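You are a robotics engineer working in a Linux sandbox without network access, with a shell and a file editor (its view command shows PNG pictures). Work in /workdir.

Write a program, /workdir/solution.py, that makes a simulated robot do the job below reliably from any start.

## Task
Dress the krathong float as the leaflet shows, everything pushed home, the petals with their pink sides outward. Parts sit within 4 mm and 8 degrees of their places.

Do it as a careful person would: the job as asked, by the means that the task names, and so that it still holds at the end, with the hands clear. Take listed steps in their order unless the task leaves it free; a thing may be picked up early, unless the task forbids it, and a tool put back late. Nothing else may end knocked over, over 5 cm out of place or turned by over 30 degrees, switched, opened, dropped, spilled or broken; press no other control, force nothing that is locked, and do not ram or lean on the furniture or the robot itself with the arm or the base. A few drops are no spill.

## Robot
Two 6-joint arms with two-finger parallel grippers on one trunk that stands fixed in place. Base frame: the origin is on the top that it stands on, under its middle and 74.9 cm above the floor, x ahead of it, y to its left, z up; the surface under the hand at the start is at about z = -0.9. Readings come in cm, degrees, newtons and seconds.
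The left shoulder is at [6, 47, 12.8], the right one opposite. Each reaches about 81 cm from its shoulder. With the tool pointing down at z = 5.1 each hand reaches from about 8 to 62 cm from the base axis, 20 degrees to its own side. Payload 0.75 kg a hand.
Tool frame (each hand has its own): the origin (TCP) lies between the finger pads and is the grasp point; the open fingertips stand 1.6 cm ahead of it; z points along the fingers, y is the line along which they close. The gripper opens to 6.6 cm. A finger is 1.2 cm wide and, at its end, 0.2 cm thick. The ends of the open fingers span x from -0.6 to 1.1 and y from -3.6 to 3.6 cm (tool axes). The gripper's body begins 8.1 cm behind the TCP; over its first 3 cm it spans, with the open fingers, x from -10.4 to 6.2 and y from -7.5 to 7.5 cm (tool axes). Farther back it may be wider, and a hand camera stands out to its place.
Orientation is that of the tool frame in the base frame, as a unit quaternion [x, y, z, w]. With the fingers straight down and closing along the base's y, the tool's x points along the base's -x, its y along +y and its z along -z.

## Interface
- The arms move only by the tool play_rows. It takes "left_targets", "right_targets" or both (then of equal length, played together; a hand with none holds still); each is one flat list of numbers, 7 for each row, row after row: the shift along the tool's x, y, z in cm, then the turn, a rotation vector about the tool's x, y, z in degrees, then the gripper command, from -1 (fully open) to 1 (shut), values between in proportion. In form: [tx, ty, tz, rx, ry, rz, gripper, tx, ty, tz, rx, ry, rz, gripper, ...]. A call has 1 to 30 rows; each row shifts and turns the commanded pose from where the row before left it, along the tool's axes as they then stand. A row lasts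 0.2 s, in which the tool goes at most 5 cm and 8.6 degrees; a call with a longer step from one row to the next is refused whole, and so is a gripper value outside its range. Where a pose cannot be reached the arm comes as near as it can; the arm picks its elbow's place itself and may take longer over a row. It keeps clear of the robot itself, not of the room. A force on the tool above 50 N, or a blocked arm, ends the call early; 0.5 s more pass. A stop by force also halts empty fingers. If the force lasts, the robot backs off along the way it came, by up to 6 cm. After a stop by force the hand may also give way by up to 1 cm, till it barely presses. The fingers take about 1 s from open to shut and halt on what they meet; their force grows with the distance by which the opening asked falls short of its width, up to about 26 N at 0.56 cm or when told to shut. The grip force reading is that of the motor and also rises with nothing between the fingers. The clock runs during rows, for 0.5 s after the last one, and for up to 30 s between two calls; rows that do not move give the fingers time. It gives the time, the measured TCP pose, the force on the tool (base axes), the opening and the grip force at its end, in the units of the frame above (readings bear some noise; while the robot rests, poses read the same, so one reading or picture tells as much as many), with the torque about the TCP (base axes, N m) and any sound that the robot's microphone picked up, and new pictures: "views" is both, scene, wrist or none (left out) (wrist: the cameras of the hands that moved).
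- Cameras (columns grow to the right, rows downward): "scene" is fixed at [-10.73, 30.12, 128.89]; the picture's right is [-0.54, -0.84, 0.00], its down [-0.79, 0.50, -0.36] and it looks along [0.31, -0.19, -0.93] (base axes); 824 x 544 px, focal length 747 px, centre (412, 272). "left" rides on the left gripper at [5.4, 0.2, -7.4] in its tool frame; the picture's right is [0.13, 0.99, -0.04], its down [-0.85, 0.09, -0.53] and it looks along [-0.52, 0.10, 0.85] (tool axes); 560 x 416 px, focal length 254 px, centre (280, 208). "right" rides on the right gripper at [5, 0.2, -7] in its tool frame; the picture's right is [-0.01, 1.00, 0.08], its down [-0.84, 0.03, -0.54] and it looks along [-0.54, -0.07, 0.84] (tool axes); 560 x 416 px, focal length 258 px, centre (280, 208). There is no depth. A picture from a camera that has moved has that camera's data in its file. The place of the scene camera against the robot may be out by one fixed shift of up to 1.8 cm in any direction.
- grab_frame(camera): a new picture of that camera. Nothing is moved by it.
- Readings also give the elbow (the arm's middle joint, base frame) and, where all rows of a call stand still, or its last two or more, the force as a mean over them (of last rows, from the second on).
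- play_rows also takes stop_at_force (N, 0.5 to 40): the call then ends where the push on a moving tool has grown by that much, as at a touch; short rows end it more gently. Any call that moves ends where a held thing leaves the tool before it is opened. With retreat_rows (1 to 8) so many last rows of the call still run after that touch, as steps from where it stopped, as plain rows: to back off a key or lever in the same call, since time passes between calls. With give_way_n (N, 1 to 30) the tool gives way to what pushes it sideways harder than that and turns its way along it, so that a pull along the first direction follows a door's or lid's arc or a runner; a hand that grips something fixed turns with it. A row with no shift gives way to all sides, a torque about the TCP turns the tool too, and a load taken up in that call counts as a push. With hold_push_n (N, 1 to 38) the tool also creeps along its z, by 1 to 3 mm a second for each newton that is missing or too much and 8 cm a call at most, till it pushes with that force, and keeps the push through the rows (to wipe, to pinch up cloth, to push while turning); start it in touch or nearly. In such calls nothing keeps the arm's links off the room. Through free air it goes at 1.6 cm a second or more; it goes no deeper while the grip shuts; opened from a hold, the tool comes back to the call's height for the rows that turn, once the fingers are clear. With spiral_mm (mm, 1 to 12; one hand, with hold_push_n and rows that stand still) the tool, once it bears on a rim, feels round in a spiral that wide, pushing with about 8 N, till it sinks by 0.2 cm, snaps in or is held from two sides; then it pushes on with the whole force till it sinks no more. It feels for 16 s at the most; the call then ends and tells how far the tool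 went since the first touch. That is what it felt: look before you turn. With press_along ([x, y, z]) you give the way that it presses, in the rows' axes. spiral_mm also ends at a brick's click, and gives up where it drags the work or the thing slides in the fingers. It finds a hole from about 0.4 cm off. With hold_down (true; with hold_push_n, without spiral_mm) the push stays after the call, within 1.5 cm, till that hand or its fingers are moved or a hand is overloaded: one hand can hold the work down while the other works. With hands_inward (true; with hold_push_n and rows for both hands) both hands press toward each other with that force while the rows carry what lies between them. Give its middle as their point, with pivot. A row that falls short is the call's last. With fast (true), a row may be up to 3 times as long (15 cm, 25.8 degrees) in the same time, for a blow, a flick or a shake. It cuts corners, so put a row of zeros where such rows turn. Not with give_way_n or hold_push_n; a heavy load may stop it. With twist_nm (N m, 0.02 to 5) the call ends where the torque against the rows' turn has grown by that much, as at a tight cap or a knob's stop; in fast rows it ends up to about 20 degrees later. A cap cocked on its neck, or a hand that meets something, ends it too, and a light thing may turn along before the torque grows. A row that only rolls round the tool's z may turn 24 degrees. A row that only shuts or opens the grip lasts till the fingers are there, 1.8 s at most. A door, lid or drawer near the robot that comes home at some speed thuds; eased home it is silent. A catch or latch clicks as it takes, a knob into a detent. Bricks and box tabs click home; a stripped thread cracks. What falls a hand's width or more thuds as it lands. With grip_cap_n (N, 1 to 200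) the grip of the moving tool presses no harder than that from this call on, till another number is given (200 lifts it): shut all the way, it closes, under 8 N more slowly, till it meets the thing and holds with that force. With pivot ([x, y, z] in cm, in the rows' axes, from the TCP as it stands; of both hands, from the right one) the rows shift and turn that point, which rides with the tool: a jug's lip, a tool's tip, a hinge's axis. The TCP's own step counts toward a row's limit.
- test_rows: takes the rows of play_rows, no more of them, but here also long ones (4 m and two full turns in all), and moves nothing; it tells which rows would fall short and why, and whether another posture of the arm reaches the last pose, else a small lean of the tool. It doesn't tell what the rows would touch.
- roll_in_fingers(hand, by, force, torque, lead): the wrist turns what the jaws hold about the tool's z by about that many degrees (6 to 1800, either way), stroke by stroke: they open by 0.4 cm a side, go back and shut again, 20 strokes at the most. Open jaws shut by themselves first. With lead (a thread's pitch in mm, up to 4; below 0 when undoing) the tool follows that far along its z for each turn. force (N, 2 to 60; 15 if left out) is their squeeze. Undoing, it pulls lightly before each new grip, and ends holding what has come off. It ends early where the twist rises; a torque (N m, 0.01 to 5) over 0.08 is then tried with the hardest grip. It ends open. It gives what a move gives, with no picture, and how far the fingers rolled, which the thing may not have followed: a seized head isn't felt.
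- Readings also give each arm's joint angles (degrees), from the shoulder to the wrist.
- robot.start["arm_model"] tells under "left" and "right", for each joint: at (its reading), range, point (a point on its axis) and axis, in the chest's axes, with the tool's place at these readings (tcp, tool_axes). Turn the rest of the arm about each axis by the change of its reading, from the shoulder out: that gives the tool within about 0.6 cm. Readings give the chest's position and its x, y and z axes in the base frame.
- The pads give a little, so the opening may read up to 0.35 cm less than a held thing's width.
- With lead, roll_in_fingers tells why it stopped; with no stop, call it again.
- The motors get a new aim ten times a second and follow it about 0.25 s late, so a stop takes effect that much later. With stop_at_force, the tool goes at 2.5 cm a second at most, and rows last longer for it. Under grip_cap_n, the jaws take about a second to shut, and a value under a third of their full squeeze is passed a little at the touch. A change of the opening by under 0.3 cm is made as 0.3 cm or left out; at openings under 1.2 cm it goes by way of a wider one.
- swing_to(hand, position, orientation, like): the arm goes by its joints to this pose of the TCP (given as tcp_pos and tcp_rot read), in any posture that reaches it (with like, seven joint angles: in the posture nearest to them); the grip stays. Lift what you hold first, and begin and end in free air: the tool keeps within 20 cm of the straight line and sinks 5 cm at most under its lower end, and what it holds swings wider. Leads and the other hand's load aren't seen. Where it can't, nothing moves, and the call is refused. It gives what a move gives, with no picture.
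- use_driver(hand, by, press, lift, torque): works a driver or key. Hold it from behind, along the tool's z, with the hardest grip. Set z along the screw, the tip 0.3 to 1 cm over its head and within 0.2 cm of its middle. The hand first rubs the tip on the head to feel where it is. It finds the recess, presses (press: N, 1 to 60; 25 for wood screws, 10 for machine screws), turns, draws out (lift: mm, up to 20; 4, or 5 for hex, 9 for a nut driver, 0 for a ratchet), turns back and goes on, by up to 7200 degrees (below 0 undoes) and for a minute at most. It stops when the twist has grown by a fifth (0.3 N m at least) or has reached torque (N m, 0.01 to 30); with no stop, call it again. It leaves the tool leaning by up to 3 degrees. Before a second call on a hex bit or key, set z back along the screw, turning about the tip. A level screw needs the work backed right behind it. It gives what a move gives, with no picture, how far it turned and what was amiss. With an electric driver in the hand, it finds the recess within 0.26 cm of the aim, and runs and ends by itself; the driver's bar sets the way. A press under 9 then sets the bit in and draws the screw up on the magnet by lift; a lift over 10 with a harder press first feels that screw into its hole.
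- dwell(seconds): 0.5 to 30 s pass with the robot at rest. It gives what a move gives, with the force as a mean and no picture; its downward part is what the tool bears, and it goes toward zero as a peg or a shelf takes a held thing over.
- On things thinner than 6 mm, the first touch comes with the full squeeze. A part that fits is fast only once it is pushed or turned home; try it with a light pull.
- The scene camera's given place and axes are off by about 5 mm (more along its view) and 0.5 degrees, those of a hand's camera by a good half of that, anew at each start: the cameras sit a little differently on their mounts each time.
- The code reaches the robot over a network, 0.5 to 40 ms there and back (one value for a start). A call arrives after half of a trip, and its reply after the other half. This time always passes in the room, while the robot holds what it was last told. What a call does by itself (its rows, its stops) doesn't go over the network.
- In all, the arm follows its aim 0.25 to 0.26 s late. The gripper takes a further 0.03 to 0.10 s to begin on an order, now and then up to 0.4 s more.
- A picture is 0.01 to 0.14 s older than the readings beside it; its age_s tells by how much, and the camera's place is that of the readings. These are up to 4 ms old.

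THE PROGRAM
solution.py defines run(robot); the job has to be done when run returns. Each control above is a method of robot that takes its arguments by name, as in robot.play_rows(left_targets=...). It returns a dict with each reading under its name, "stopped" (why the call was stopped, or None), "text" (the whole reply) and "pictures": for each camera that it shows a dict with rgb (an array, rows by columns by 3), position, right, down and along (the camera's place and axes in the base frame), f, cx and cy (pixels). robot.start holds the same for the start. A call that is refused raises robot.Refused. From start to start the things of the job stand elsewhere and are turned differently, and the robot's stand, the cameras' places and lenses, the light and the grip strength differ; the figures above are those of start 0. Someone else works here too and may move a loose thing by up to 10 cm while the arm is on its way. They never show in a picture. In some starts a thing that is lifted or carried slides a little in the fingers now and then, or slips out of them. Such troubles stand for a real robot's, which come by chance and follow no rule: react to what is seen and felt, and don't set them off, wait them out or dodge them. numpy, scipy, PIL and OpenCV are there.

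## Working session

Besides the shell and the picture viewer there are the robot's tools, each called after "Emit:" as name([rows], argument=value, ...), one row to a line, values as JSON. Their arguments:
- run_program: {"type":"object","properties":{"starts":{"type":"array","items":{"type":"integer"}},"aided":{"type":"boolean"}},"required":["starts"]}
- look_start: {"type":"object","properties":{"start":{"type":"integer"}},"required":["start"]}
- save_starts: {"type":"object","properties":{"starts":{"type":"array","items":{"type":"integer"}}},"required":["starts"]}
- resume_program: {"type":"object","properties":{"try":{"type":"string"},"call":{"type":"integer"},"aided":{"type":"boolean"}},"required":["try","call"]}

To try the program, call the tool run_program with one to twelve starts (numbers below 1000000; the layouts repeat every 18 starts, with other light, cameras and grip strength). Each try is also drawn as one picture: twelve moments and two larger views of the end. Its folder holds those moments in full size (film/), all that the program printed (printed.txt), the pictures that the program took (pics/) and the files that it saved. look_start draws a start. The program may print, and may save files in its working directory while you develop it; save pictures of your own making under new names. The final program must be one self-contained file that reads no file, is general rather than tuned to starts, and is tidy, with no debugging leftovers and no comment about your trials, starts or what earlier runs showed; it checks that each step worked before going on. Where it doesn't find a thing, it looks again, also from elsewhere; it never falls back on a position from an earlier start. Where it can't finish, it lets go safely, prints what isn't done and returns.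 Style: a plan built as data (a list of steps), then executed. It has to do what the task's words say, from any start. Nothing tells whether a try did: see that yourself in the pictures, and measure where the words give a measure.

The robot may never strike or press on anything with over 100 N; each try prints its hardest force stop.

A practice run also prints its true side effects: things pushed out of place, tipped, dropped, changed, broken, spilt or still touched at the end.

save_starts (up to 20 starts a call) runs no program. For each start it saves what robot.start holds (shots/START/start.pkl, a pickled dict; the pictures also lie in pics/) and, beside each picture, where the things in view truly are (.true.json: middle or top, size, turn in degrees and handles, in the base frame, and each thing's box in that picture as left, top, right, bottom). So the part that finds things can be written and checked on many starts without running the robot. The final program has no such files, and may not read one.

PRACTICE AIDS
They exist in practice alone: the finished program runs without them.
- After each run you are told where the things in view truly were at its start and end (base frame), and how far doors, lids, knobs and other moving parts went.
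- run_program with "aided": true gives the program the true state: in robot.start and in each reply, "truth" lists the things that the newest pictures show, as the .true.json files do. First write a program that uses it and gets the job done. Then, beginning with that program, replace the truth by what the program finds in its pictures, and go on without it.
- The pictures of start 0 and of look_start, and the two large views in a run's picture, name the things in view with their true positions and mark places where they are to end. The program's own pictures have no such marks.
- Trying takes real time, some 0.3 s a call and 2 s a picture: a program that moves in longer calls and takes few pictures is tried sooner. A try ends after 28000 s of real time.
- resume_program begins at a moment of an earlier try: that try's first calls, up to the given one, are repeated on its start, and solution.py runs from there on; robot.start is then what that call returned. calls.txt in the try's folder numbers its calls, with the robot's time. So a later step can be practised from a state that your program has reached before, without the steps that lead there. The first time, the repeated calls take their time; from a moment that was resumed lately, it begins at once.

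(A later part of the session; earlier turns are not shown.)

```bash
cd /workdir && ls -la . src dev && wc -l src/* dev/*.py
```

```text
.:
total 76
drwxr-xr-x  9 agent agent  4096 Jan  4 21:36 .
drwxr-xr-x 22 root  root   4096 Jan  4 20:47 ..
drwxr-xr-x  2 agent agent  4096 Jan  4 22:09 dev
-rw-r--r--  1 agent agent  1036 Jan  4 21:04 mont.py
drwxr-xr-x  2 agent agent  4096 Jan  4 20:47 pics
drwxr-xr-x 11 agent agent  4096 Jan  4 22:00 runs
drwxr-xr-x 20 agent agent  4096 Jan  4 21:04 shots
-rw-r--r--  1 agent agent 28385 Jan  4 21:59 solution.py
drwxr-xr-x  2 agent agent  4096 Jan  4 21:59 src
drwxr-xr-x  3 agent agent  4096 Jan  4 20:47 start0
drwxr-xr-x  2 agent agent  4096 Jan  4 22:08 v
-rw-r--r--  1 agent agent   236 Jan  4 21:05 z.py

dev:
total 500
drwxr-xr-x 2 agent agent   4096 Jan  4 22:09 .
drwxr-xr-x 9 agent agent   4096 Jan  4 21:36 ..
-rw-r--r-- 1 agent agent    636 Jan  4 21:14 a1.py
-rw-r--r-- 1 agent agent   2630 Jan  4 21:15 a2.py
-rw-r--r-- 1 agent agent   1811 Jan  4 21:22 a3.py
-rw-r--r-- 1 agent agent   2149 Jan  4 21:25 a4.py
-rw-r--r-- 1 agent agent    696 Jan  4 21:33 a5.py
-rw-r--r-- 1 agent agent    348 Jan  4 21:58 a6.py
-rw-r--r-- 1 agent agent    603 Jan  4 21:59 a7.py
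-rw-r--r-- 1 agent agent   1218 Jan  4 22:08 a8.py
-rw-r--r-- 1 agent agent   1577 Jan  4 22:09 a9.py
-rw-r--r-- 1 agent agent   2058 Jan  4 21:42 common.py
-rw-r--r-- 1 agent agent   1307 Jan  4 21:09 e1.py
-rw-r--r-- 1 agent agent   1000 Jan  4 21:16 e2.py
-rw-r--r-- 1 agent agent   1634 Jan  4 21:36 e3.py
-rw-r--r-- 1 agent agent   2205 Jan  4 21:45 e4.py
-rw-r--r-- 1 agent agent   3377 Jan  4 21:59 e5.py
-rw-r--r-- 1 agent agent   2518 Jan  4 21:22 fl.py
-rw-r--r-- 1 agent agent 205081 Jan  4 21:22 id_005_start0.pkl
-rw-r--r-- 1 agent agent 203291 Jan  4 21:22 id_005_start14.pkl
-rw-r--r-- 1 agent agent   1402 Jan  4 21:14 kin.py
-rw-r--r-- 1 agent agent   1000 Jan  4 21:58 off.py
-rw-r--r-- 1 agent agent   2091 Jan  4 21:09 probe_lib.py
-rw-r--r-- 1 agent agent   1203 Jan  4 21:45 rec.py
-rw-r--r-- 1 agent agent    923 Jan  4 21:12 show.py
-rw-r--r-- 1 agent agent   1128 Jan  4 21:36 view.py

src:
total 40
drwxr-xr-x 2 agent agent 4096 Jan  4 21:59 .
drwxr-xr-x 9 agent agent 4096 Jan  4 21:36 ..
-rw-r--r-- 1 agent agent 4751 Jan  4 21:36 10_base.py
-rw-r--r-- 1 agent agent 9223 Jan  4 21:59 20_arm.py
-rw-r--r-- 1 agent agent 4790 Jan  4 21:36 30_float.py
-rw-r--r-- 1 agent agent 2983 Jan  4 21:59 50_peg.py
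  152 src/10_base.py
  204 src/20_arm.py
   98 src/30_float.py
   62 src/50_peg.py
   10 dev/a1.py
   44 dev/a2.py
   25 dev/a3.py
   33 dev/a4.py
   10 dev/a5.py
    7 dev/a6.py
    9 dev/a7.py
   22 dev/a8.py
   21 dev/a9.py
   38 dev/common.py
   24 dev/e1.py
   20 dev/e2.py
   25 dev/e3.py
   33 dev/e4.py
   41 dev/e5.py
   45 dev/fl.py
   30 dev/kin.py
   20 dev/off.py
   41 dev/probe_lib.py
   22 dev/rec.py
   18 dev/show.py
   19 dev/view.py
 1073 total
```

```bash
cd /workdir && cat src/10_base.py src/20_arm.py
```

```text
"""Dress a krathong float: marigolds, petals, candle and incense, in the leaflet's order.

Lengths are in cm and angles in radians unless a name says otherwise.
"""
from dataclasses import dataclass, field

import cv2
import numpy as np
from scipy.optimize import least_squares
from scipy.spatial.transform import Rotation

HANDS = ("left", "right")
OTHER = {"left": "right", "right": "left"}
JOINTS = [0, 1, 3, 4, 5, 6]
DEG = np.pi / 180
UP = np.array([0.0, 0.0, 1.0])


class Trouble(Exception):
    """A step did not work out."""


# ---------------------------------------------------------------- poses

def rot(v):
    """Rotation matrix of a rotation vector."""
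    return cv2.Rodrigues(np.asarray(v, float))[0]


def rotvec(R):
    return Rotation.from_matrix(R).as_rotvec()


def pose(p=(0, 0, 0), R=None):
    T = np.eye(4)
    T[:3, 3] = p
    if R is not None:
        T[:3, :3] = R
    return T


def flat_pose(x, y, z, yaw):
    return pose((x, y, z), rot(UP * yaw))


def inv(T):
    return pose(-T[:3, :3].T @ T[:3, 3], T[:3, :3].T)


def apply(T, points):
    return np.asarray(points, float) @ T[:3, :3].T + T[:3, 3]


def raised(T, height):
    return pose(UP * height) @ T


def yaw_of(T):
    return np.arctan2(T[1, 0], T[0, 0])


def wrap(angle):
    return (angle + np.pi) % (2 * np.pi) - np.pi


def unit(v):
    return v / np.linalg.norm(v, axis=-1, keepdims=True)


def between(A, B, t):
    turn = rot(t * rotvec(A[:3, :3].T @ B[:3, :3]))
    return pose(A[:3, 3] + t * (B[:3, 3] - A[:3, 3]), A[:3, :3] @ turn)


def gap(A, B):
    """Distance and angle between two poses."""
    return np.linalg.norm(A[:3, 3] - B[:3, 3]), np.linalg.norm(rotvec(A[:3, :3].T @ B[:3, :3]))


def tool_axes(heading, lean=0.0, roll=0.0):
    """Fingers down, swung by lean toward the heading, then rolled about themselves."""
    return rot(UP * heading) @ rot([0, -lean, 0]) @ np.diag([-1.0, 1.0, -1.0]) @ rot(UP * roll)


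def ring(radius, count):
    a = np.arange(count) * 2 * np.pi / count
    return radius * np.c_[np.cos(a), np.sin(a), 0 * a]


# ---------------------------------------------------------------- kinematics

class Chain:
    """One arm's joints, from the model that the robot gives."""

    def __init__(self, model, chest):
        self.at = np.array(model["at"])[JOINTS] * DEG
        self.limits = np.array(model["range"])[JOINTS] * DEG
        self.points = np.array(model["point"])[JOINTS] + chest
        self.axes = unit(np.array(model["axis"])[JOINTS])
        axes = Rotation.from_matrix(np.array(model["tool_axes"]).T).as_matrix()
        self.tool = pose(np.array(model["tcp"]) + chest, axes)
        self.shoulder = self.points[1]

    def frames(self, q):
        """Tool pose, and a point and the axis of each joint."""
        R, t = np.eye(3), np.zeros(3)
        points, axes = np.empty((6, 3)), np.empty((6, 3))
        for i in range(6):
            points[i], axes[i] = R @ self.points[i] + t, R @ self.axes[i]
            R = R @ rot(self.axes[i] * (q[i] - self.at[i]))
            t = points[i] - R @ self.points[i]
        return pose(t, R) @ self.tool, points, axes

    def forward(self, q):
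        return self.frames(q)[0]

    def jacobian(self, q, point=(0, 0, 0)):
        T, points, axes = self.frames(q)
        return T, np.vstack([np.cross(axes, apply(T, point) - points).T, axes.T])

    def heading(self, p):
        return np.arctan2(p[1] - self.shoulder[1], p[0] - self.shoulder[0])

    def seed(self, T):
        """Joint angles near the usual elbow-up posture for a tool pose."""
        q = np.array([0, 15, 85, 0, 65, 0]) * DEG
        turn = wrap(self.heading(apply(T, (0, 0, -20))) - self.heading(self.points[4]))
        q[0] = self.at[0] + turn * self.axes[0][2]
        S, _, axes = self.frames(q)
        D = S[:3, :3].T @ T[:3, :3]
        q[5] = np.arctan2(D[1, 0] - D[0, 1], D[0, 0] + D[1, 1]) * np.sign(axes[5] @ S[:3, 2])
        return q

    def inverse(self, T, near=None):
        """Joint angles for a tool pose, or None where it is out of reach."""
        q = self.seed(T) if near is None else np.array(near)
        for _ in range(25):
            S, J = self.jacobian(q)
            turn = cv2.Rodrigues(T[:3, :3] @ S[:3, :3].T)[0].ravel()
            miss = np.r_[T[:3, 3] - S[:3, 3], 20 * turn]
            if np.abs(miss).max() < 2e-3:
                if near is None:
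                    q[5] = wrap(q[5])
                return q
            J[3:] *= 20
            step = np.linalg.solve(J.T @ J + 0.05 * np.eye(6), J.T @ miss)
            q += step * min(1.0, 0.5 / np.abs(step).max())
        return None

    def allows(self, q, margin=8 * DEG):
        return bool(np.all(q > self.limits[:, 0] + margin) and np.all(q < self.limits[:, 1] - margin))


# ---------------------------------------------------------------- cameras

@dataclass
class Shot:
    """A hand camera's picture with the readings that go with it."""
    arm: "Arm"
    rgb: np.ndarray
    q: np.ndarray
    read: np.ndarray
    f: float = 0.0
    camera: np.ndarray = None

    def __post_init__(self):
        self.centre = (np.array(self.rgb.shape[1::-1]) - 1) / 2
        self.place(self.arm.errors)

    def place(self, errors):
        """Put the camera where the arm's errors say that it truly is."""
        chain = self.arm.chain
        bend = chain.forward(self.q + errors[:6]) @ inv(chain.forward(self.q))
        self.camera = bend @ self.read @ pose(errors[6:9], rot(errors[9:12]))
        self.tool = bend @ self.read @ inv(self.arm.mount)
        self.f = self.arm.focal * (1 + errors[12])

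    @property
    def eye(self):
        return self.camera[:3, 3]

    def project(self, points):
        local = apply(inv(self.camera), points)
        return local[..., :2] / np.maximum(local[..., 2:], 0.5) * self.f + self.centre

    def rays(self, pixels):
        flat = (np.asarray(pixels, float) - self.centre) / self.f
        return np.concatenate([flat, np.ones_like(flat[..., :1])], -1) @ self.camera[:3, :3].T

    def on_level(self, pixels, z):
        rays = self.rays(pixels)
        return self.eye + rays * ((z - self.eye[2]) / np.minimum(rays[..., 2:], -1e-3))

    def shows(self, pixels, margin=0):
        return np.all(np.abs(pixels - self.centre) < self.centre - margin, axis=-1)


# ---------------------------------------------------------------- arms

class Arm:
    """Moves one arm in true poses, making up for its joints' offsets and friction."""

    OPEN = 6.6

    def __init__(self, robot, hand):
        start = robot.start
        self.robot, self.hand = robot, hand
        self.chain = Chain(start["arm_model"][hand], np.array(start["chest position"]))
        self.errors = np.zeros(13)  # joint offsets, camera shift, camera turn, focal length
        self.lag = np.array([[0.15, 1.5, 0.4, 0.2, 0.2, 0.3],  # joint minus aim, going down or up
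                             [-0.15, -0.6, -0.3, -0.2, -0.2, -0.3]]) * DEG
        self.grip = -1.0
        self.note(start)
        self.aim, self.aim_q = self.read.copy(), self.q.copy()
        picture = start["pictures"][hand]
        self.focal = picture["f"]
        self.mount = inv(self.read) @ self.camera_pose(picture)

    @staticmethod
    def camera_pose(picture):
        axes = np.c_[picture["right"], picture["down"], picture["along"]]
        return pose(picture["position"], Rotation.from_matrix(axes).as_matrix())

    def note(self, reply):
        """Take in the readings of a reply."""
        h = self.hand
        self.read = pose(reply[h + "_tcp_pos"], Rotation.from_quat(reply[h + "_tcp_rot"]).as_matrix())
        self.width = reply[h + "_grip_width"]
        self.force = np.array(reply[h + "_contact_force"])
        q = np.array(reply[h + "_joint angles"])[JOINTS] * DEG
        T, J = self.chain.jacobian(q)
        miss = np.r_[self.read[:3, 3] - T[:3, 3], rotvec(self.read[:3, :3] @ T[:3, :3].T)]
        weight = np.array([100, 100, 100, 1200, 1200, 1200.0])
        A = np.vstack([J * weight[:, None], 1500 * np.eye(6)])
        self.q = q + np.linalg.lstsq(A, np.r_[miss * weight, np.zeros(6)], rcond=None)[0]

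    @property
    def joints(self):
        return self.q + self.errors[:6]

    @property
    def tool(self):
        return self.chain.forward(self.joints)

    @property
    def lens(self):
        """The camera's true pose in the tool frame."""
        return self.mount @ pose(self.errors[6:9], rot(self.errors[9:12]))

    def shot_of(self, reply):
        picture = reply["pictures"][self.hand]
        return Shot(self, np.asarray(picture["rgb"]), self.q.copy(), self.camera_pose(picture))

    def look(self):
        return self.shot_of(self.play([], still=2, views="wrist"))

    def play(self, aims, still=0, views="none", **options):
        """Lead the motors' aim through these joint readings, one row each."""
        poses = [self.chain.forward(q) for q in aims]
        poses += [poses[-1] if poses else self.aim] * still
        aims = list(aims) + [aims[-1] if len(aims) else self.aim_q] * still
        for first in range(0, len(poses), 30):
            rows = []
            for T, q in zip(poses[first:first + 30], aims[first:]):
                step = inv(self.aim) @ T
                rows += [*step[:3, 3], *(rotvec(step[:3, :3]) / DEG), self.grip]
                self.aim, self.aim_q = T, q
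            targets = {self.hand + "_targets": [float(v) for v in rows]}
            reply = self.robot.play_rows(views=views, **targets, **options)
            self.note(reply)
            if reply["stopped"] or "out of reach" in reply["text"]:
                self.aim, self.aim_q = self.read.copy(), self.q.copy()
                break
        return reply

    def follow(self, path, pace=2.5, **options):
        """Go through true joint angles, aiming past them by what friction holds back."""
        aims, last, side = [self.aim_q], self.joints, self.q - self.aim_q
        for q in path:
            way = q - last
            side = np.clip(side - way * 4, np.minimum(self.lag[1], side), np.maximum(self.lag[0], side))
            goal, begin = q - self.errors[:6] - side, aims[-1]
            length, angle = gap(self.chain.forward(begin), self.chain.forward(goal))
            count = int(max(length / pace, angle / (6.5 * DEG), np.abs(goal - begin).max() / (7 * DEG))) + 1
            aims += [begin + (goal - begin) * (i + 1) / count for i in range(count)]
            last = q
        return self.play(aims[1:], **options)

    def line(self, goal, begin=None):
        """True joint angles along the straight way to a pose, or None where it can't be gone."""
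        q = self.joints if begin is None else begin
        T = self.chain.forward(q)
        length, angle = gap(T, goal)
        count = int(max(length / 2.0, angle / (6 * DEG))) + 1
        path = []
        for i in range(count):
            after = self.chain.inverse(between(T, goal, (i + 1) / count), q)
            if after is None or not self.chain.allows(after - self.errors[:6], 3 * DEG):
                return None
            if np.abs(after - q).max() > 30 * DEG:
                return None
            q = after
            path.append(q)
        return path

    def go(self, goal, pace=2.5, **options):
        path = self.line(goal)
        if path is None:
            raise Trouble("the %s hand can't go there" % self.hand)
        return self.follow(path, pace, **options)

    def settle(self, goal, point=(0, 0, 0), across=0.05, height=0.2, tries=14):
        """Nudge the joints till a point of the tool is where it is at the goal."""
        weight = np.array([1, 1, across / height, 4, 4, 4.0])
        for _ in range(tries):
            T, J = self.chain.jacobian(self.joints, point)
            miss = np.r_[apply(goal, point) - apply(T, point), rotvec(goal[:3, :3] @ T[:3, :3].T)]
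            if np.hypot(*miss[:2]) < across and abs(miss[2]) < height and np.abs(miss[3:]).max() < 1.2 * DEG:
                return True
            stiff = np.array([12, 8 if abs(miss[2]) > 0.7 * height else 300, 8, 3, 3, 1.0])
            if abs(miss[2]) > height:
                stiff[1:3] = 1.5
            A = np.vstack([J * weight[:, None], np.diag(stiff)])
            step = np.linalg.lstsq(A, np.r_[miss * weight, np.zeros(6)], rcond=None)[0]
            slack = self.q - self.aim_q - np.where(step > 0, self.lag[1], self.lag[0])
            slack = np.where(slack * step > 0, slack, 0) * np.minimum(np.abs(step) / (0.12 * DEG), 1)
            self.play([self.aim_q + np.clip(0.8 * step + 0.6 * slack, -1.5 * DEG, 1.5 * DEG)])
        return False

    def fingers(self, width, force=200):
        """Set the opening; at 0 the fingers shut with the given force."""
        self.grip = float(np.clip(1 - 2 * width / self.OPEN, -1, 1))
        self.play([], still=5, grip_cap_n=force)

    def press(self, goal, point, force, stride=0.25, slack=0.04):
        """Go straight down to the goal, pressing with no more than the force; gives the way left."""
        stiffness = np.array([5, 5, 5, 1.5, 1.5, 1.5]) / DEG * 100
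        target, load, gained, last = apply(goal, point), 0.0, stride, None
        for _ in range(50):
            T, J = self.chain.jacobian(self.joints, point)
            miss = target - apply(T, point)
            if last is not None:
                gained = miss[2] - last
            last = miss[2]
            more = 8.0 * (stride - gained)
            load += more
            print('     press', miss, round(load,1), self.force, round(self.width,2))
            if miss[2] > 0 or load > force:
                break
            aside = miss[:2] * max(0.0, 1 - slack / (np.hypot(*miss[:2]) + 1e-6))
            wish = np.r_[0.8 * aside, -gained, 6 * rotvec(goal[:3, :3] @ T[:3, :3].T)]
            A = np.vstack([J[:3], 20 * J[3:], 0.5 * np.eye(6)])
            step = np.linalg.lstsq(A, np.r_[wish, np.zeros(6)], rcond=None)[0]
            self.play([self.aim_q + step - J[2] * more / stiffness])
        return -miss[2]
```

```bash
cd /workdir && cat src/30_float.py src/50_peg.py
```

```text
# ---------------------------------------------------------------- the float

# The kit's shapes at full size; its true size is measured on the float.
FLOAT_RADIUS, FLOAT_HEIGHT = 10.0, 4.0
HOLES = np.vstack([np.zeros((1, 3)), ring(8.6, 8), ring(5.2, 5), ring(2.3, 3)])
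HOLE_KINDS = ["candle"] + ["petal"] * 8 + ["marigold"] * 5 + ["incense"] * 3
HOLE_AREAS = np.array([1.14] + [0.43] * 8 + [0.13] * 5 + [0.06] * 3)
ERROR_SPREAD = np.r_[np.array([2.5, 0.6, 0.4, 4, 3, 4]) * DEG, [0.25] * 3, [0.3 * DEG] * 3, 0.004]


def disc(size):
    return cv2.getStructuringElement(cv2.MORPH_ELLIPSE, (size, size))


def dark_spots(rgb):
    """Column, row and area of each dark spot on an even, pale green ground."""
    green = rgb[:, :, 1].astype(np.float32)
    ground = cv2.morphologyEx(cv2.GaussianBlur(green, (0, 0), 1), cv2.MORPH_CLOSE, np.ones((37, 37)))
    count, labels, stats, _ = cv2.connectedComponentsWithStats((green < 0.55 * ground).astype(np.uint8))
    spots = []
    for i in range(1, count):
        x, y, w, h, area = stats[i]
        if not 2 <= area <= 1200 or min(x, y) < 5 or x + w > rgb.shape[1] - 5 or y + h > rgb.shape[0] - 5:
            continue
        window = np.s_[y - 4:y + h + 4, x - 4:x + w + 4]
        core = (labels[window] == i).astype(np.uint8)
        inner = cv2.dilate(core, disc(5)) > 0
        around = (cv2.dilate(core, disc(9)) > 0) & ~inner
        r, g, b = np.median(rgb[window][around], axis=0)
        if g < 40 or not 0.55 * g < r < 1.1 * g or b > 1.08 * g or green[window][around].std() > 0.13 * g:
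            continue
        ink = np.clip((0.85 - green[window] / g) / 0.7, 0, 1) * inner
        if ink.sum() > 1:
            rows, columns = np.mgrid[window]
            spots.append([(ink * columns).sum() / ink.sum(), (ink * rows).sum() / ink.sum(), ink.sum()])
    return np.array(spots).reshape(-1, 3)


def spots_on_level(shot, z):
    """The dark spots' pixels, their places on a level as complex numbers, and the holes they may be."""
    spots = dark_spots(shot.rgb)
    places = shot.on_level(spots[:, :2], z)
    depth = (places - shot.eye) @ shot.camera[:3, 2]
    areas = spots[:, 2] * np.abs(depth) ** 3 / (shot.f ** 2 * abs(shot.eye[2] - z))
    return spots[:, :2], places[:, 0] + 1j * places[:, 1], np.abs(np.log(areas[:, None] / HOLE_AREAS) + 0.15) < 0.7


def match_holes(shot, z, scale, slack, yaw=None):
    """Find the float's pattern of holes anywhere in a picture: their pixels and numbers."""
    pixels, places, may_be = spots_on_level(shot, z)
    pattern = (HOLES[:, 0] + 1j * HOLES[:, 1]) * scale
    spot, hole = np.nonzero(may_be)
    a, b = np.triu_indices(len(spot), 1)
    seen, known = places[spot[a]] - places[spot[b]], pattern[hole[a]] - pattern[hole[b]]
    fits = (np.abs(known) > 2) & (np.abs(np.abs(seen) - np.abs(known)) < slack * (0.6 + 0.15 * np.abs(known)))
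    if yaw is not None:
        fits &= np.abs(wrap(np.angle(seen) - np.angle(known) - yaw)) < 22 * DEG
    if not fits.any():
        return pixels[:0], hole[:0]
    turn = seen[fits] / known[fits]
    shift = places[spot[a[fits]]] - turn * pattern[hole[a[fits]]]
    misses = np.abs(turn[:, None] * pattern[hole] + shift[:, None] - places[spot])
    miss = misses[np.clip(1 - (misses / slack) ** 2, 0, 1).sum(1).argmax()]
    order = [i for i in np.argsort(miss) if miss[i] < slack]
    keep = [order[i] for i in np.unique(hole[order], return_index=True)[1]]
    return pixels[spot[keep]], hole[keep]


def fit_flat(model, seen):
    """The turn and shift in the plane that carry model points onto seen ones."""
    m, s = model[:, 0] + 1j * model[:, 1], seen[:, 0] + 1j * seen[:, 1]
    yaw = np.angle(np.sum((s - s.mean()) * np.conj(m - m.mean())))
    shift = s.mean() - np.exp(1j * yaw) * m.mean()
    return shift.real, shift.imag, yaw


def calibrate(arms, sightings, top, scale):
    """Fit both arms' errors and the float's pose and size to all sightings of its holes."""
    def unpack(x):
        return dict(zip(HANDS, x[5:].reshape(2, -1) * ERROR_SPREAD)), flat_pose(*x[:4]), x[4]

    def misses(x):
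        errors, T, size = unpack(x)
        out = [x[5:], [(size - 0.96) / 0.05]]
        for shot, pixels, holes in sightings:
            shot.place(errors[shot.arm.hand])
            out.append((shot.project(apply(T, HOLES[holes] * size)) - pixels).ravel() / 0.7)
        return np.concatenate(out)

    x = np.r_[top[:3, 3], yaw_of(top), scale, np.concatenate([arms[h].errors / ERROR_SPREAD for h in HANDS])]
    x = least_squares(misses, x, method="lm", max_nfev=400).x
    fit = least_squares(misses, x, loss="soft_l1", f_scale=2.0, max_nfev=8)
    errors, top, scale = unpack(fit.x)
    for hand in HANDS:
        arms[hand].errors = errors[hand]
    return top, scale, 0.7 * np.median(np.abs(fit.fun[len(x) - 4:]))


# ---------------------------------------------------------------- the held part

GRAIN = 0.02


def sample(shot, points):
    """The picture's colours where these points (rows by columns by 3) show."""
    pixels = shot.project(points).astype(np.float32)
    return cv2.remap(shot.rgb.astype(np.float32), pixels[..., 0], pixels[..., 1], cv2.INTER_LINEAR)


def find_peg(shot, part, width, length, point, span=0.7):
    """Find the lower end of a part that is expected at a pose.

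    Gives the tip and a point farther up its middle, on the plane through the
    expected axis that faces the camera, and how well the outline matched.
    """
    tip, axis = part[:3, 3], part[:3, 2]
    side = unit(np.cross(axis, shot.eye - tip))
    u = np.arange(-span - 1.5 * width - 0.3, span + 1.5 * width + 0.3, GRAIN)
    v = np.arange(-span - 0.4, length + span, GRAIN)
    colour = np.log(sample(shot, tip + u[None, :, None] * side + v[:, None, None] * axis) + 12)
    r, g, b = np.moveaxis(colour, 2, 0)
    looks = np.dstack([2.0 * (r - g) + 0.6 * (g - b), 0.5 * (r + g)])
    looks -= np.median(looks, axis=1, keepdims=True)
    warm = np.maximum(looks[..., 0], 0)
    strength = warm + np.minimum(0.6 * np.abs(looks[..., 1]), 1.5 * warm)
    tu, tv = np.meshgrid(np.arange(-0.5 * width - 0.3, 0.5 * width + 0.301, GRAIN), np.arange(-0.3, length, GRAIN))
    best = None
    for level in (0.2, 0.45, 1.0):
        image = np.minimum(strength / level, 1).astype(np.float32)
        for tilt in np.arange(-14, 15, 2) * DEG:
            across, along = tu * np.cos(tilt) - tv * np.sin(tilt), tu * np.sin(tilt) + tv * np.cos(tilt)
            half = 0.5 * width * np.minimum((along + 0.1) / (point + 0.1), 1)
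            shape = np.clip(np.minimum(half - np.abs(across), along) / 0.08 + 0.7, 0, 1).astype(np.float32)
            _, score, _, (i, j) = cv2.minMaxLoc(cv2.matchTemplate(image, shape, cv2.TM_CCOEFF_NORMED))
            if best is None or score > best[0]:
                best = score, u[i] - tu[0, 0], v[j] - tv[0, 0], tilt, image
    score, across, along, tilt, image = best
    found = tip + across * side + along * axis
    return found, found + length * (np.sin(tilt) * side + np.cos(tilt) * axis), score, image


def fit_hold(hold, views):
    """The part's pose in the hand, from (shot, tool pose, tip, upper point) of each view."""
    def moved(x):
        return pose(x[:3], rot(x[3:])) @ hold

    def misses(x):
        out = list(x / [0.3, 0.2, 0.3, 3 * DEG, 6 * DEG, 3 * DEG])
        for shot, tool, tip, upper in views:
            part = tool @ moved(x)
            side = unit(np.cross(part[:3, 2], shot.eye - tip))
            rise = np.cross(unit(shot.eye - tip), side)
            higher = apply(part, UP * np.linalg.norm(upper - tip))
            out += [(part[:3, 3] - tip) @ side / 0.03, (part[:3, 3] - tip) @ rise / 0.08, (higher - upper) @ side / 0.04]
        return out

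    fit = least_squares(misses, np.zeros(6))
    return moved(fit.x), fit.fun
```

```bash
cd /workdir && cat dev/rec.py dev/common.py dev/e5.py dev/view.py dev/off.py
```

```text
import pickle, time as _time
np.set_printoptions(suppress=True, precision=2, linewidth=200)
class Rec:
    """development only: records every call"""
    def __init__(s, robot):
        s.r = robot; s.start = robot.start; s.Refused = robot.Refused; s.log = []; s.n = 0; s.truth = {}; s.last=robot.start
        s.keep('start', {}, robot.start)
    def keep(s, name, kw, r):
        d = {k: v for k, v in r.items() if k != 'pictures'}; d['call'] = name; d['kw'] = kw; d['n'] = s.n
        d['pictures'] = {c: {k: (cv2.imencode('.png', np.asarray(v)[:, :, ::-1])[1] if k == 'rgb' else v) for k, v in p.items()} for c, p in r.get('pictures', {}).items()}
        s.log.append(d); s.last = r
    def __getattr__(s, name):
        def f(**kw):
            r = getattr(s.r, name)(**kw); s.n += 1; s.keep(name, kw, r)
            if r.get('stopped'): print('   STOP', s.n, r['stopped'])
            for l in r['text'].split('\n'):
                if not l.startswith(('time:','left_','right_','chest ','right joints','left joints','taken','every row')): print('   NOTE',s.n,l[:200])
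            return r
        return f
    def save(s, /, **extra):
        pickle.dump((s.log, extra), open('log.pkl', 'wb'))

def things(r,name): return [t for t in r['truth'] if name in t['name']]
def nearest(r,name,p):
    l=things(r,name)
    if not l: return None
    t=min(l,key=lambda t:np.linalg.norm(np.array(t['centre'])-p)); return {k:t[k] for k in('centre','yaw','tilt','foot_top_z')}
def swing(arm,T):
    q=arm.chain.inverse(T); assert q is not None and arm.chain.allows(q-arm.errors[:6]),(T,q)
    return arm.follow([q])
def view_pose(arm,target,heading,lean,roll,dist,off=(0,0)):
    R=tool_axes(heading,lean,roll); L=arm.lens
    eye=target-R@L[:3,:3]@unit(np.array([off[0],off[1],1.]))*dist
    return pose(eye-R@L[:3,3],R)
def park(arm):
    sg=1 if arm.hand=='left' else -1
    swing(arm,pose([22,24*sg,24],tool_axes(-sg*55*DEG,10*DEG)))
VIEWS=[(0,15,0,21),(0,25,80,20),(0,25,150,19),(30,35,60,18),(-30,35,0,17),(-25,25,-80,21),(0,30,-150,19),(25,15,-60,24),(0,35,0,16)]
def setup(robot):
    arms={h:Arm(robot,h) for h in HANDS}
    t=things(robot.start,'float')[0]; c=np.array([*t['centre'][:2],3.4]); top=flat_pose(*c,0); S=[]
    for h in HANDS: park(arms[h])
    for h in HANDS:
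        a=arms[h]; hd=a.chain.heading(c)
        for dh,lean,roll,dist in VIEWS:
            T=view_pose(a,c,hd+dh*DEG,lean*DEG,roll*DEG,dist,(0,-.25)); swing(a,T); sh=a.look(); px,ho=match_holes(sh,c[2],.96,.8)
            if len(ho)>=8: S.append((sh,px,ho))
            else: print('few',h,len(ho))
        park(a)
    t0=_time.time(); top,s,e=calibrate(arms,S,top,.96)
    print('cal',top[:3,3],yaw_of(top)/DEG,s,e,t,_time.time()-t0)
    for h in HANDS: print(h,arms[h].errors[:6]/DEG,arms[h].errors[6:9],arms[h].errors[9:12]/DEG,arms[h].errors[12]*100)
    return arms,top,s
def quick(robot):
    arms={h:Arm(robot,h) for h in HANDS}
    arms['left'].errors=np.r_[np.array([-1.65,-.05,.08,2.89,1.01,2.78])*DEG,-.41,-.06,.47,np.array([-.14,.05,.05])*DEG,.0016]
    arms['right'].errors=np.r_[np.array([-2.62,-.15,.09,6.57,.74,-5.84])*DEG,.03,-.16,.02,np.array([.1,-.05,-.08])*DEG,.002]
    for h in HANDS: park(arms[h])
    return arms,flat_pose(36.04,1.12,3.0,2.07*DEG),.9933

def run(robot):
    robot=Rec(robot); arms={}
    try:
        st=robot.start; first=abs(st['left_tcp_pos'][0]-31.82)<.02
        arms,top,s=quick(robot) if first else setup(robot); R,L=arms['right'],arms['left']
        def rep(a,name,tag,p=None): print(tag,robot.n,'t',robot.last['time'],round(_time.time()-t0),'tool',a.tool[:3,3],'w',a.width,nearest(robot.last,name,a.tool[:3,3] if p is None else p) if robot.last.get('truth') else '')
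        t0=_time.time()
        def job(a,name,c,hi,off,h,lean,grip,peg,depth,force,wide,side=-1):
            o=arms[OTHER[a.hand]]; hole=apply(top,HOLES[hi]*s); print('=====',name,hi,off)
            t=nearest(st,name,c); c=np.array([*t['centre'][:2],t['foot_top_z'][0]]); H=t['foot_top_z'][1]-c[2]
            if name=='petal': y0=(t['yaw']+90)*DEG; y1=yaw_of(top)+(hi-1)*45*DEG+np.pi; hd=side*90*DEG
            else: y0=a.chain.heading(c); y1=a.chain.heading(hole); hd=0
            Gp=pose([0,0,h*s],tool_axes(hd,lean*DEG)); G=flat_pose(*c,y0)@Gp
            a.fingers(wide); swing(a,raised(G,H-h+5)); a.look(); t=nearest(robot.last,name,c); c[:2]=t['centre'][:2]
            c=c+([.1,.1,-.1] if first else 0); P0=flat_pose(*c,y0)
            if name=='petal': P0=P0@pose([.45,0,0])
            G=P0@Gp; a.go(raised(G,.4),1); a.settle(G); hold=inv(a.tool)@P0
            a.fingers(0,grip); a.go(raised(G,3),.5); a.go(raised(G,11 if name=='petal' else 8)); a.look(); rep(a,name,'up')
            P=flat_pose(*hole,y1); swing(a,raised(P,5)@inv(hold)); a.go(raised(P,1.3)@inv(hold),1)
            swing(o,view_pose(o,hole+UP*1,o.chain.heading(hole),40*DEG,0,23,(0,-.25)))
            V=[]
            for sh in (a.look(),o.look()):
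                px,ho=match_holes(sh,top[2,3],s,.3,yaw_of(top)); d=sh.on_level(px,top[2,3])-apply(top,HOLES[ho]*s)
                if len(ho)>1: sh.camera[:2,3]-=np.median(d,0)[:2]
                if sh.arm is a: d0=np.median(d,0) if len(ho)>1 else np.zeros(3); T=pose(-d0)@a.tool
                w=peg[0] if name!='petal' else abs(unit(np.cross(UP,sh.eye-hole))@P[:3,:2])@[.3,1.1]
                tip,up,sc,im=find_peg(sh,T@hold,w,*peg[1:]); print('  float',len(ho),d.mean(0),'score',sc); V.append((sh,T,tip,up))
            h2,f=fit_hold(hold,V); print('  hold',(inv(hold)@h2)[:3,3],rotvec((inv(hold)@h2)[:3,:3])/DEG,f[6:]); hold=h2; rep(a,name,'gauged')
            P=pose(d0)@P@pose([*off,0]); a.go(raised(P,.5)@inv(hold),.5); n=robot.n; print('  settle',a.settle(raised(P,.3)@inv(hold),hold[:3,3]),robot.n-n)
            left=a.press(raised(P,-depth*s)@inv(hold),hold[:3,3],force); a.look(); o.look(); rep(a,name,'pressed'); print('  hole',hole,'left',left)
            a.fingers(wide); a.go(raised(a.tool,H-h+4),1); a.look(); rep(a,name,'released',hole); park(o); park(a)
        M=[np.array(t['centre']) for t in things(st,'marigold')]; Pt=[np.array(t['centre']) for t in things(st,'petal')]
        if first:
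            for c,hi,off in zip(M,[10,9,11,12],[(0,0),(0,.15),(0,.25),(.25,0)]): job(R,'marigold',c,hi,off,3.8,25,15,(.35,1.2,.4),2.6,12,5)
        else:
            job(L,'petal',Pt[1],5,(0,0),5,35,25,(0,1.2,0),2.4,14,3)
            job(R,'incense',np.array([45,-17,8]),14,(0,0),10,35,20,(.25,2,0),2.6,10,2.5)
            job(R,'candle',np.array([40,-25,5]),0,(0,0),8,30,20,(1.15,2,0),2.6,16,3)
    finally:
        robot.save(errors={h:a.errors for h,a in arms.items()},top=top,s=s)
import pickle,cv2,numpy as np,sys,glob
def load(run):
    L,ex=pickle.load(open(sorted(glob.glob(f'/workdir/runs/{run}*/log.pkl'))[0],'rb'))
    return L,ex
def rgb(p): return cv2.imdecode(p['rgb'],1)[:,:,::-1].copy()
def mont(ims,cols,fn='/workdir/v/a.jpg',scale=1):
    H=max(i.shape[0] for i in ims);W=max(i.shape[1] for i in ims)
    rows=(len(ims)+cols-1)//cols
    out=np.zeros((rows*H,cols*W,3),np.uint8)
    for k,i in enumerate(ims): out[k//cols*H:k//cols*H+i.shape[0],k%cols*W:k%cols*W+i.shape[1]]=i
    if scale!=1: out=cv2.resize(out,None,fx=scale,fy=scale,interpolation=cv2.INTER_AREA if scale<1 else cv2.INTER_CUBIC)
    cv2.imwrite(fn,out)
if __name__=='__main__':
    L,_=load(sys.argv[1]); a,b=int(sys.argv[2]),int(sys.argv[3]); ims=[]
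    for e in L:
        if a<=e['n']<=b:
            for c,p in e['pictures'].items():
                im=rgb(p)[:,:,::-1]; im=(cv2.resize(im,(560,370)) if c=='scene' else im[::-1,::-1]).copy(); cv2.putText(im,f"{e['n']} {c}",(5,20),0,.7,(0,0,255),2); ims.append(im)
    mont(ims,int(sys.argv[5]) if len(sys.argv)>5 else 3,scale=float(sys.argv[4]) if len(sys.argv)>4 else 1)
import sys,glob; sys.path.insert(0,'/workdir/dev')
from view import *
for _f in sorted(glob.glob('/workdir/src/*.py')): exec(compile(open(_f).read(),_f,'exec'))
np.set_printoptions(suppress=True, precision=2, linewidth=200)
class Fake:
    def __init__(s,start): s.start=start
def dec(e):
    e=dict(e); e['pictures']={c:dict(p,rgb=rgb(p)) for c,p in e['pictures'].items()}; return e
class Log:
    def __init__(s,run):
        s.L,s.ex=load(run); s.arms={h:Arm(Fake(dec(s.L[0])),h) for h in HANDS}
        for h in HANDS: s.arms[h].errors=s.ex['errors'][h]
        aim={h:s.arms[h].aim.copy() for h in HANDS}
        for e in s.L:
            for h in HANDS:
                for r in np.array(e['kw'].get(h+'_targets',[])).reshape(-1,7): aim[h]=aim[h]@pose(r[:3],rot(r[3:6]*DEG))
            e['aim']=dict(aim)
    def arm(s,n,h): a=s.arms[h]; a.note(s.L[n]); return a
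    def shot(s,n,h=None):
        h=h or [c for c in s.L[n]['pictures'] if c!='scene'][0]; return s.arm(n,h).shot_of(dec(s.L[n]))
```

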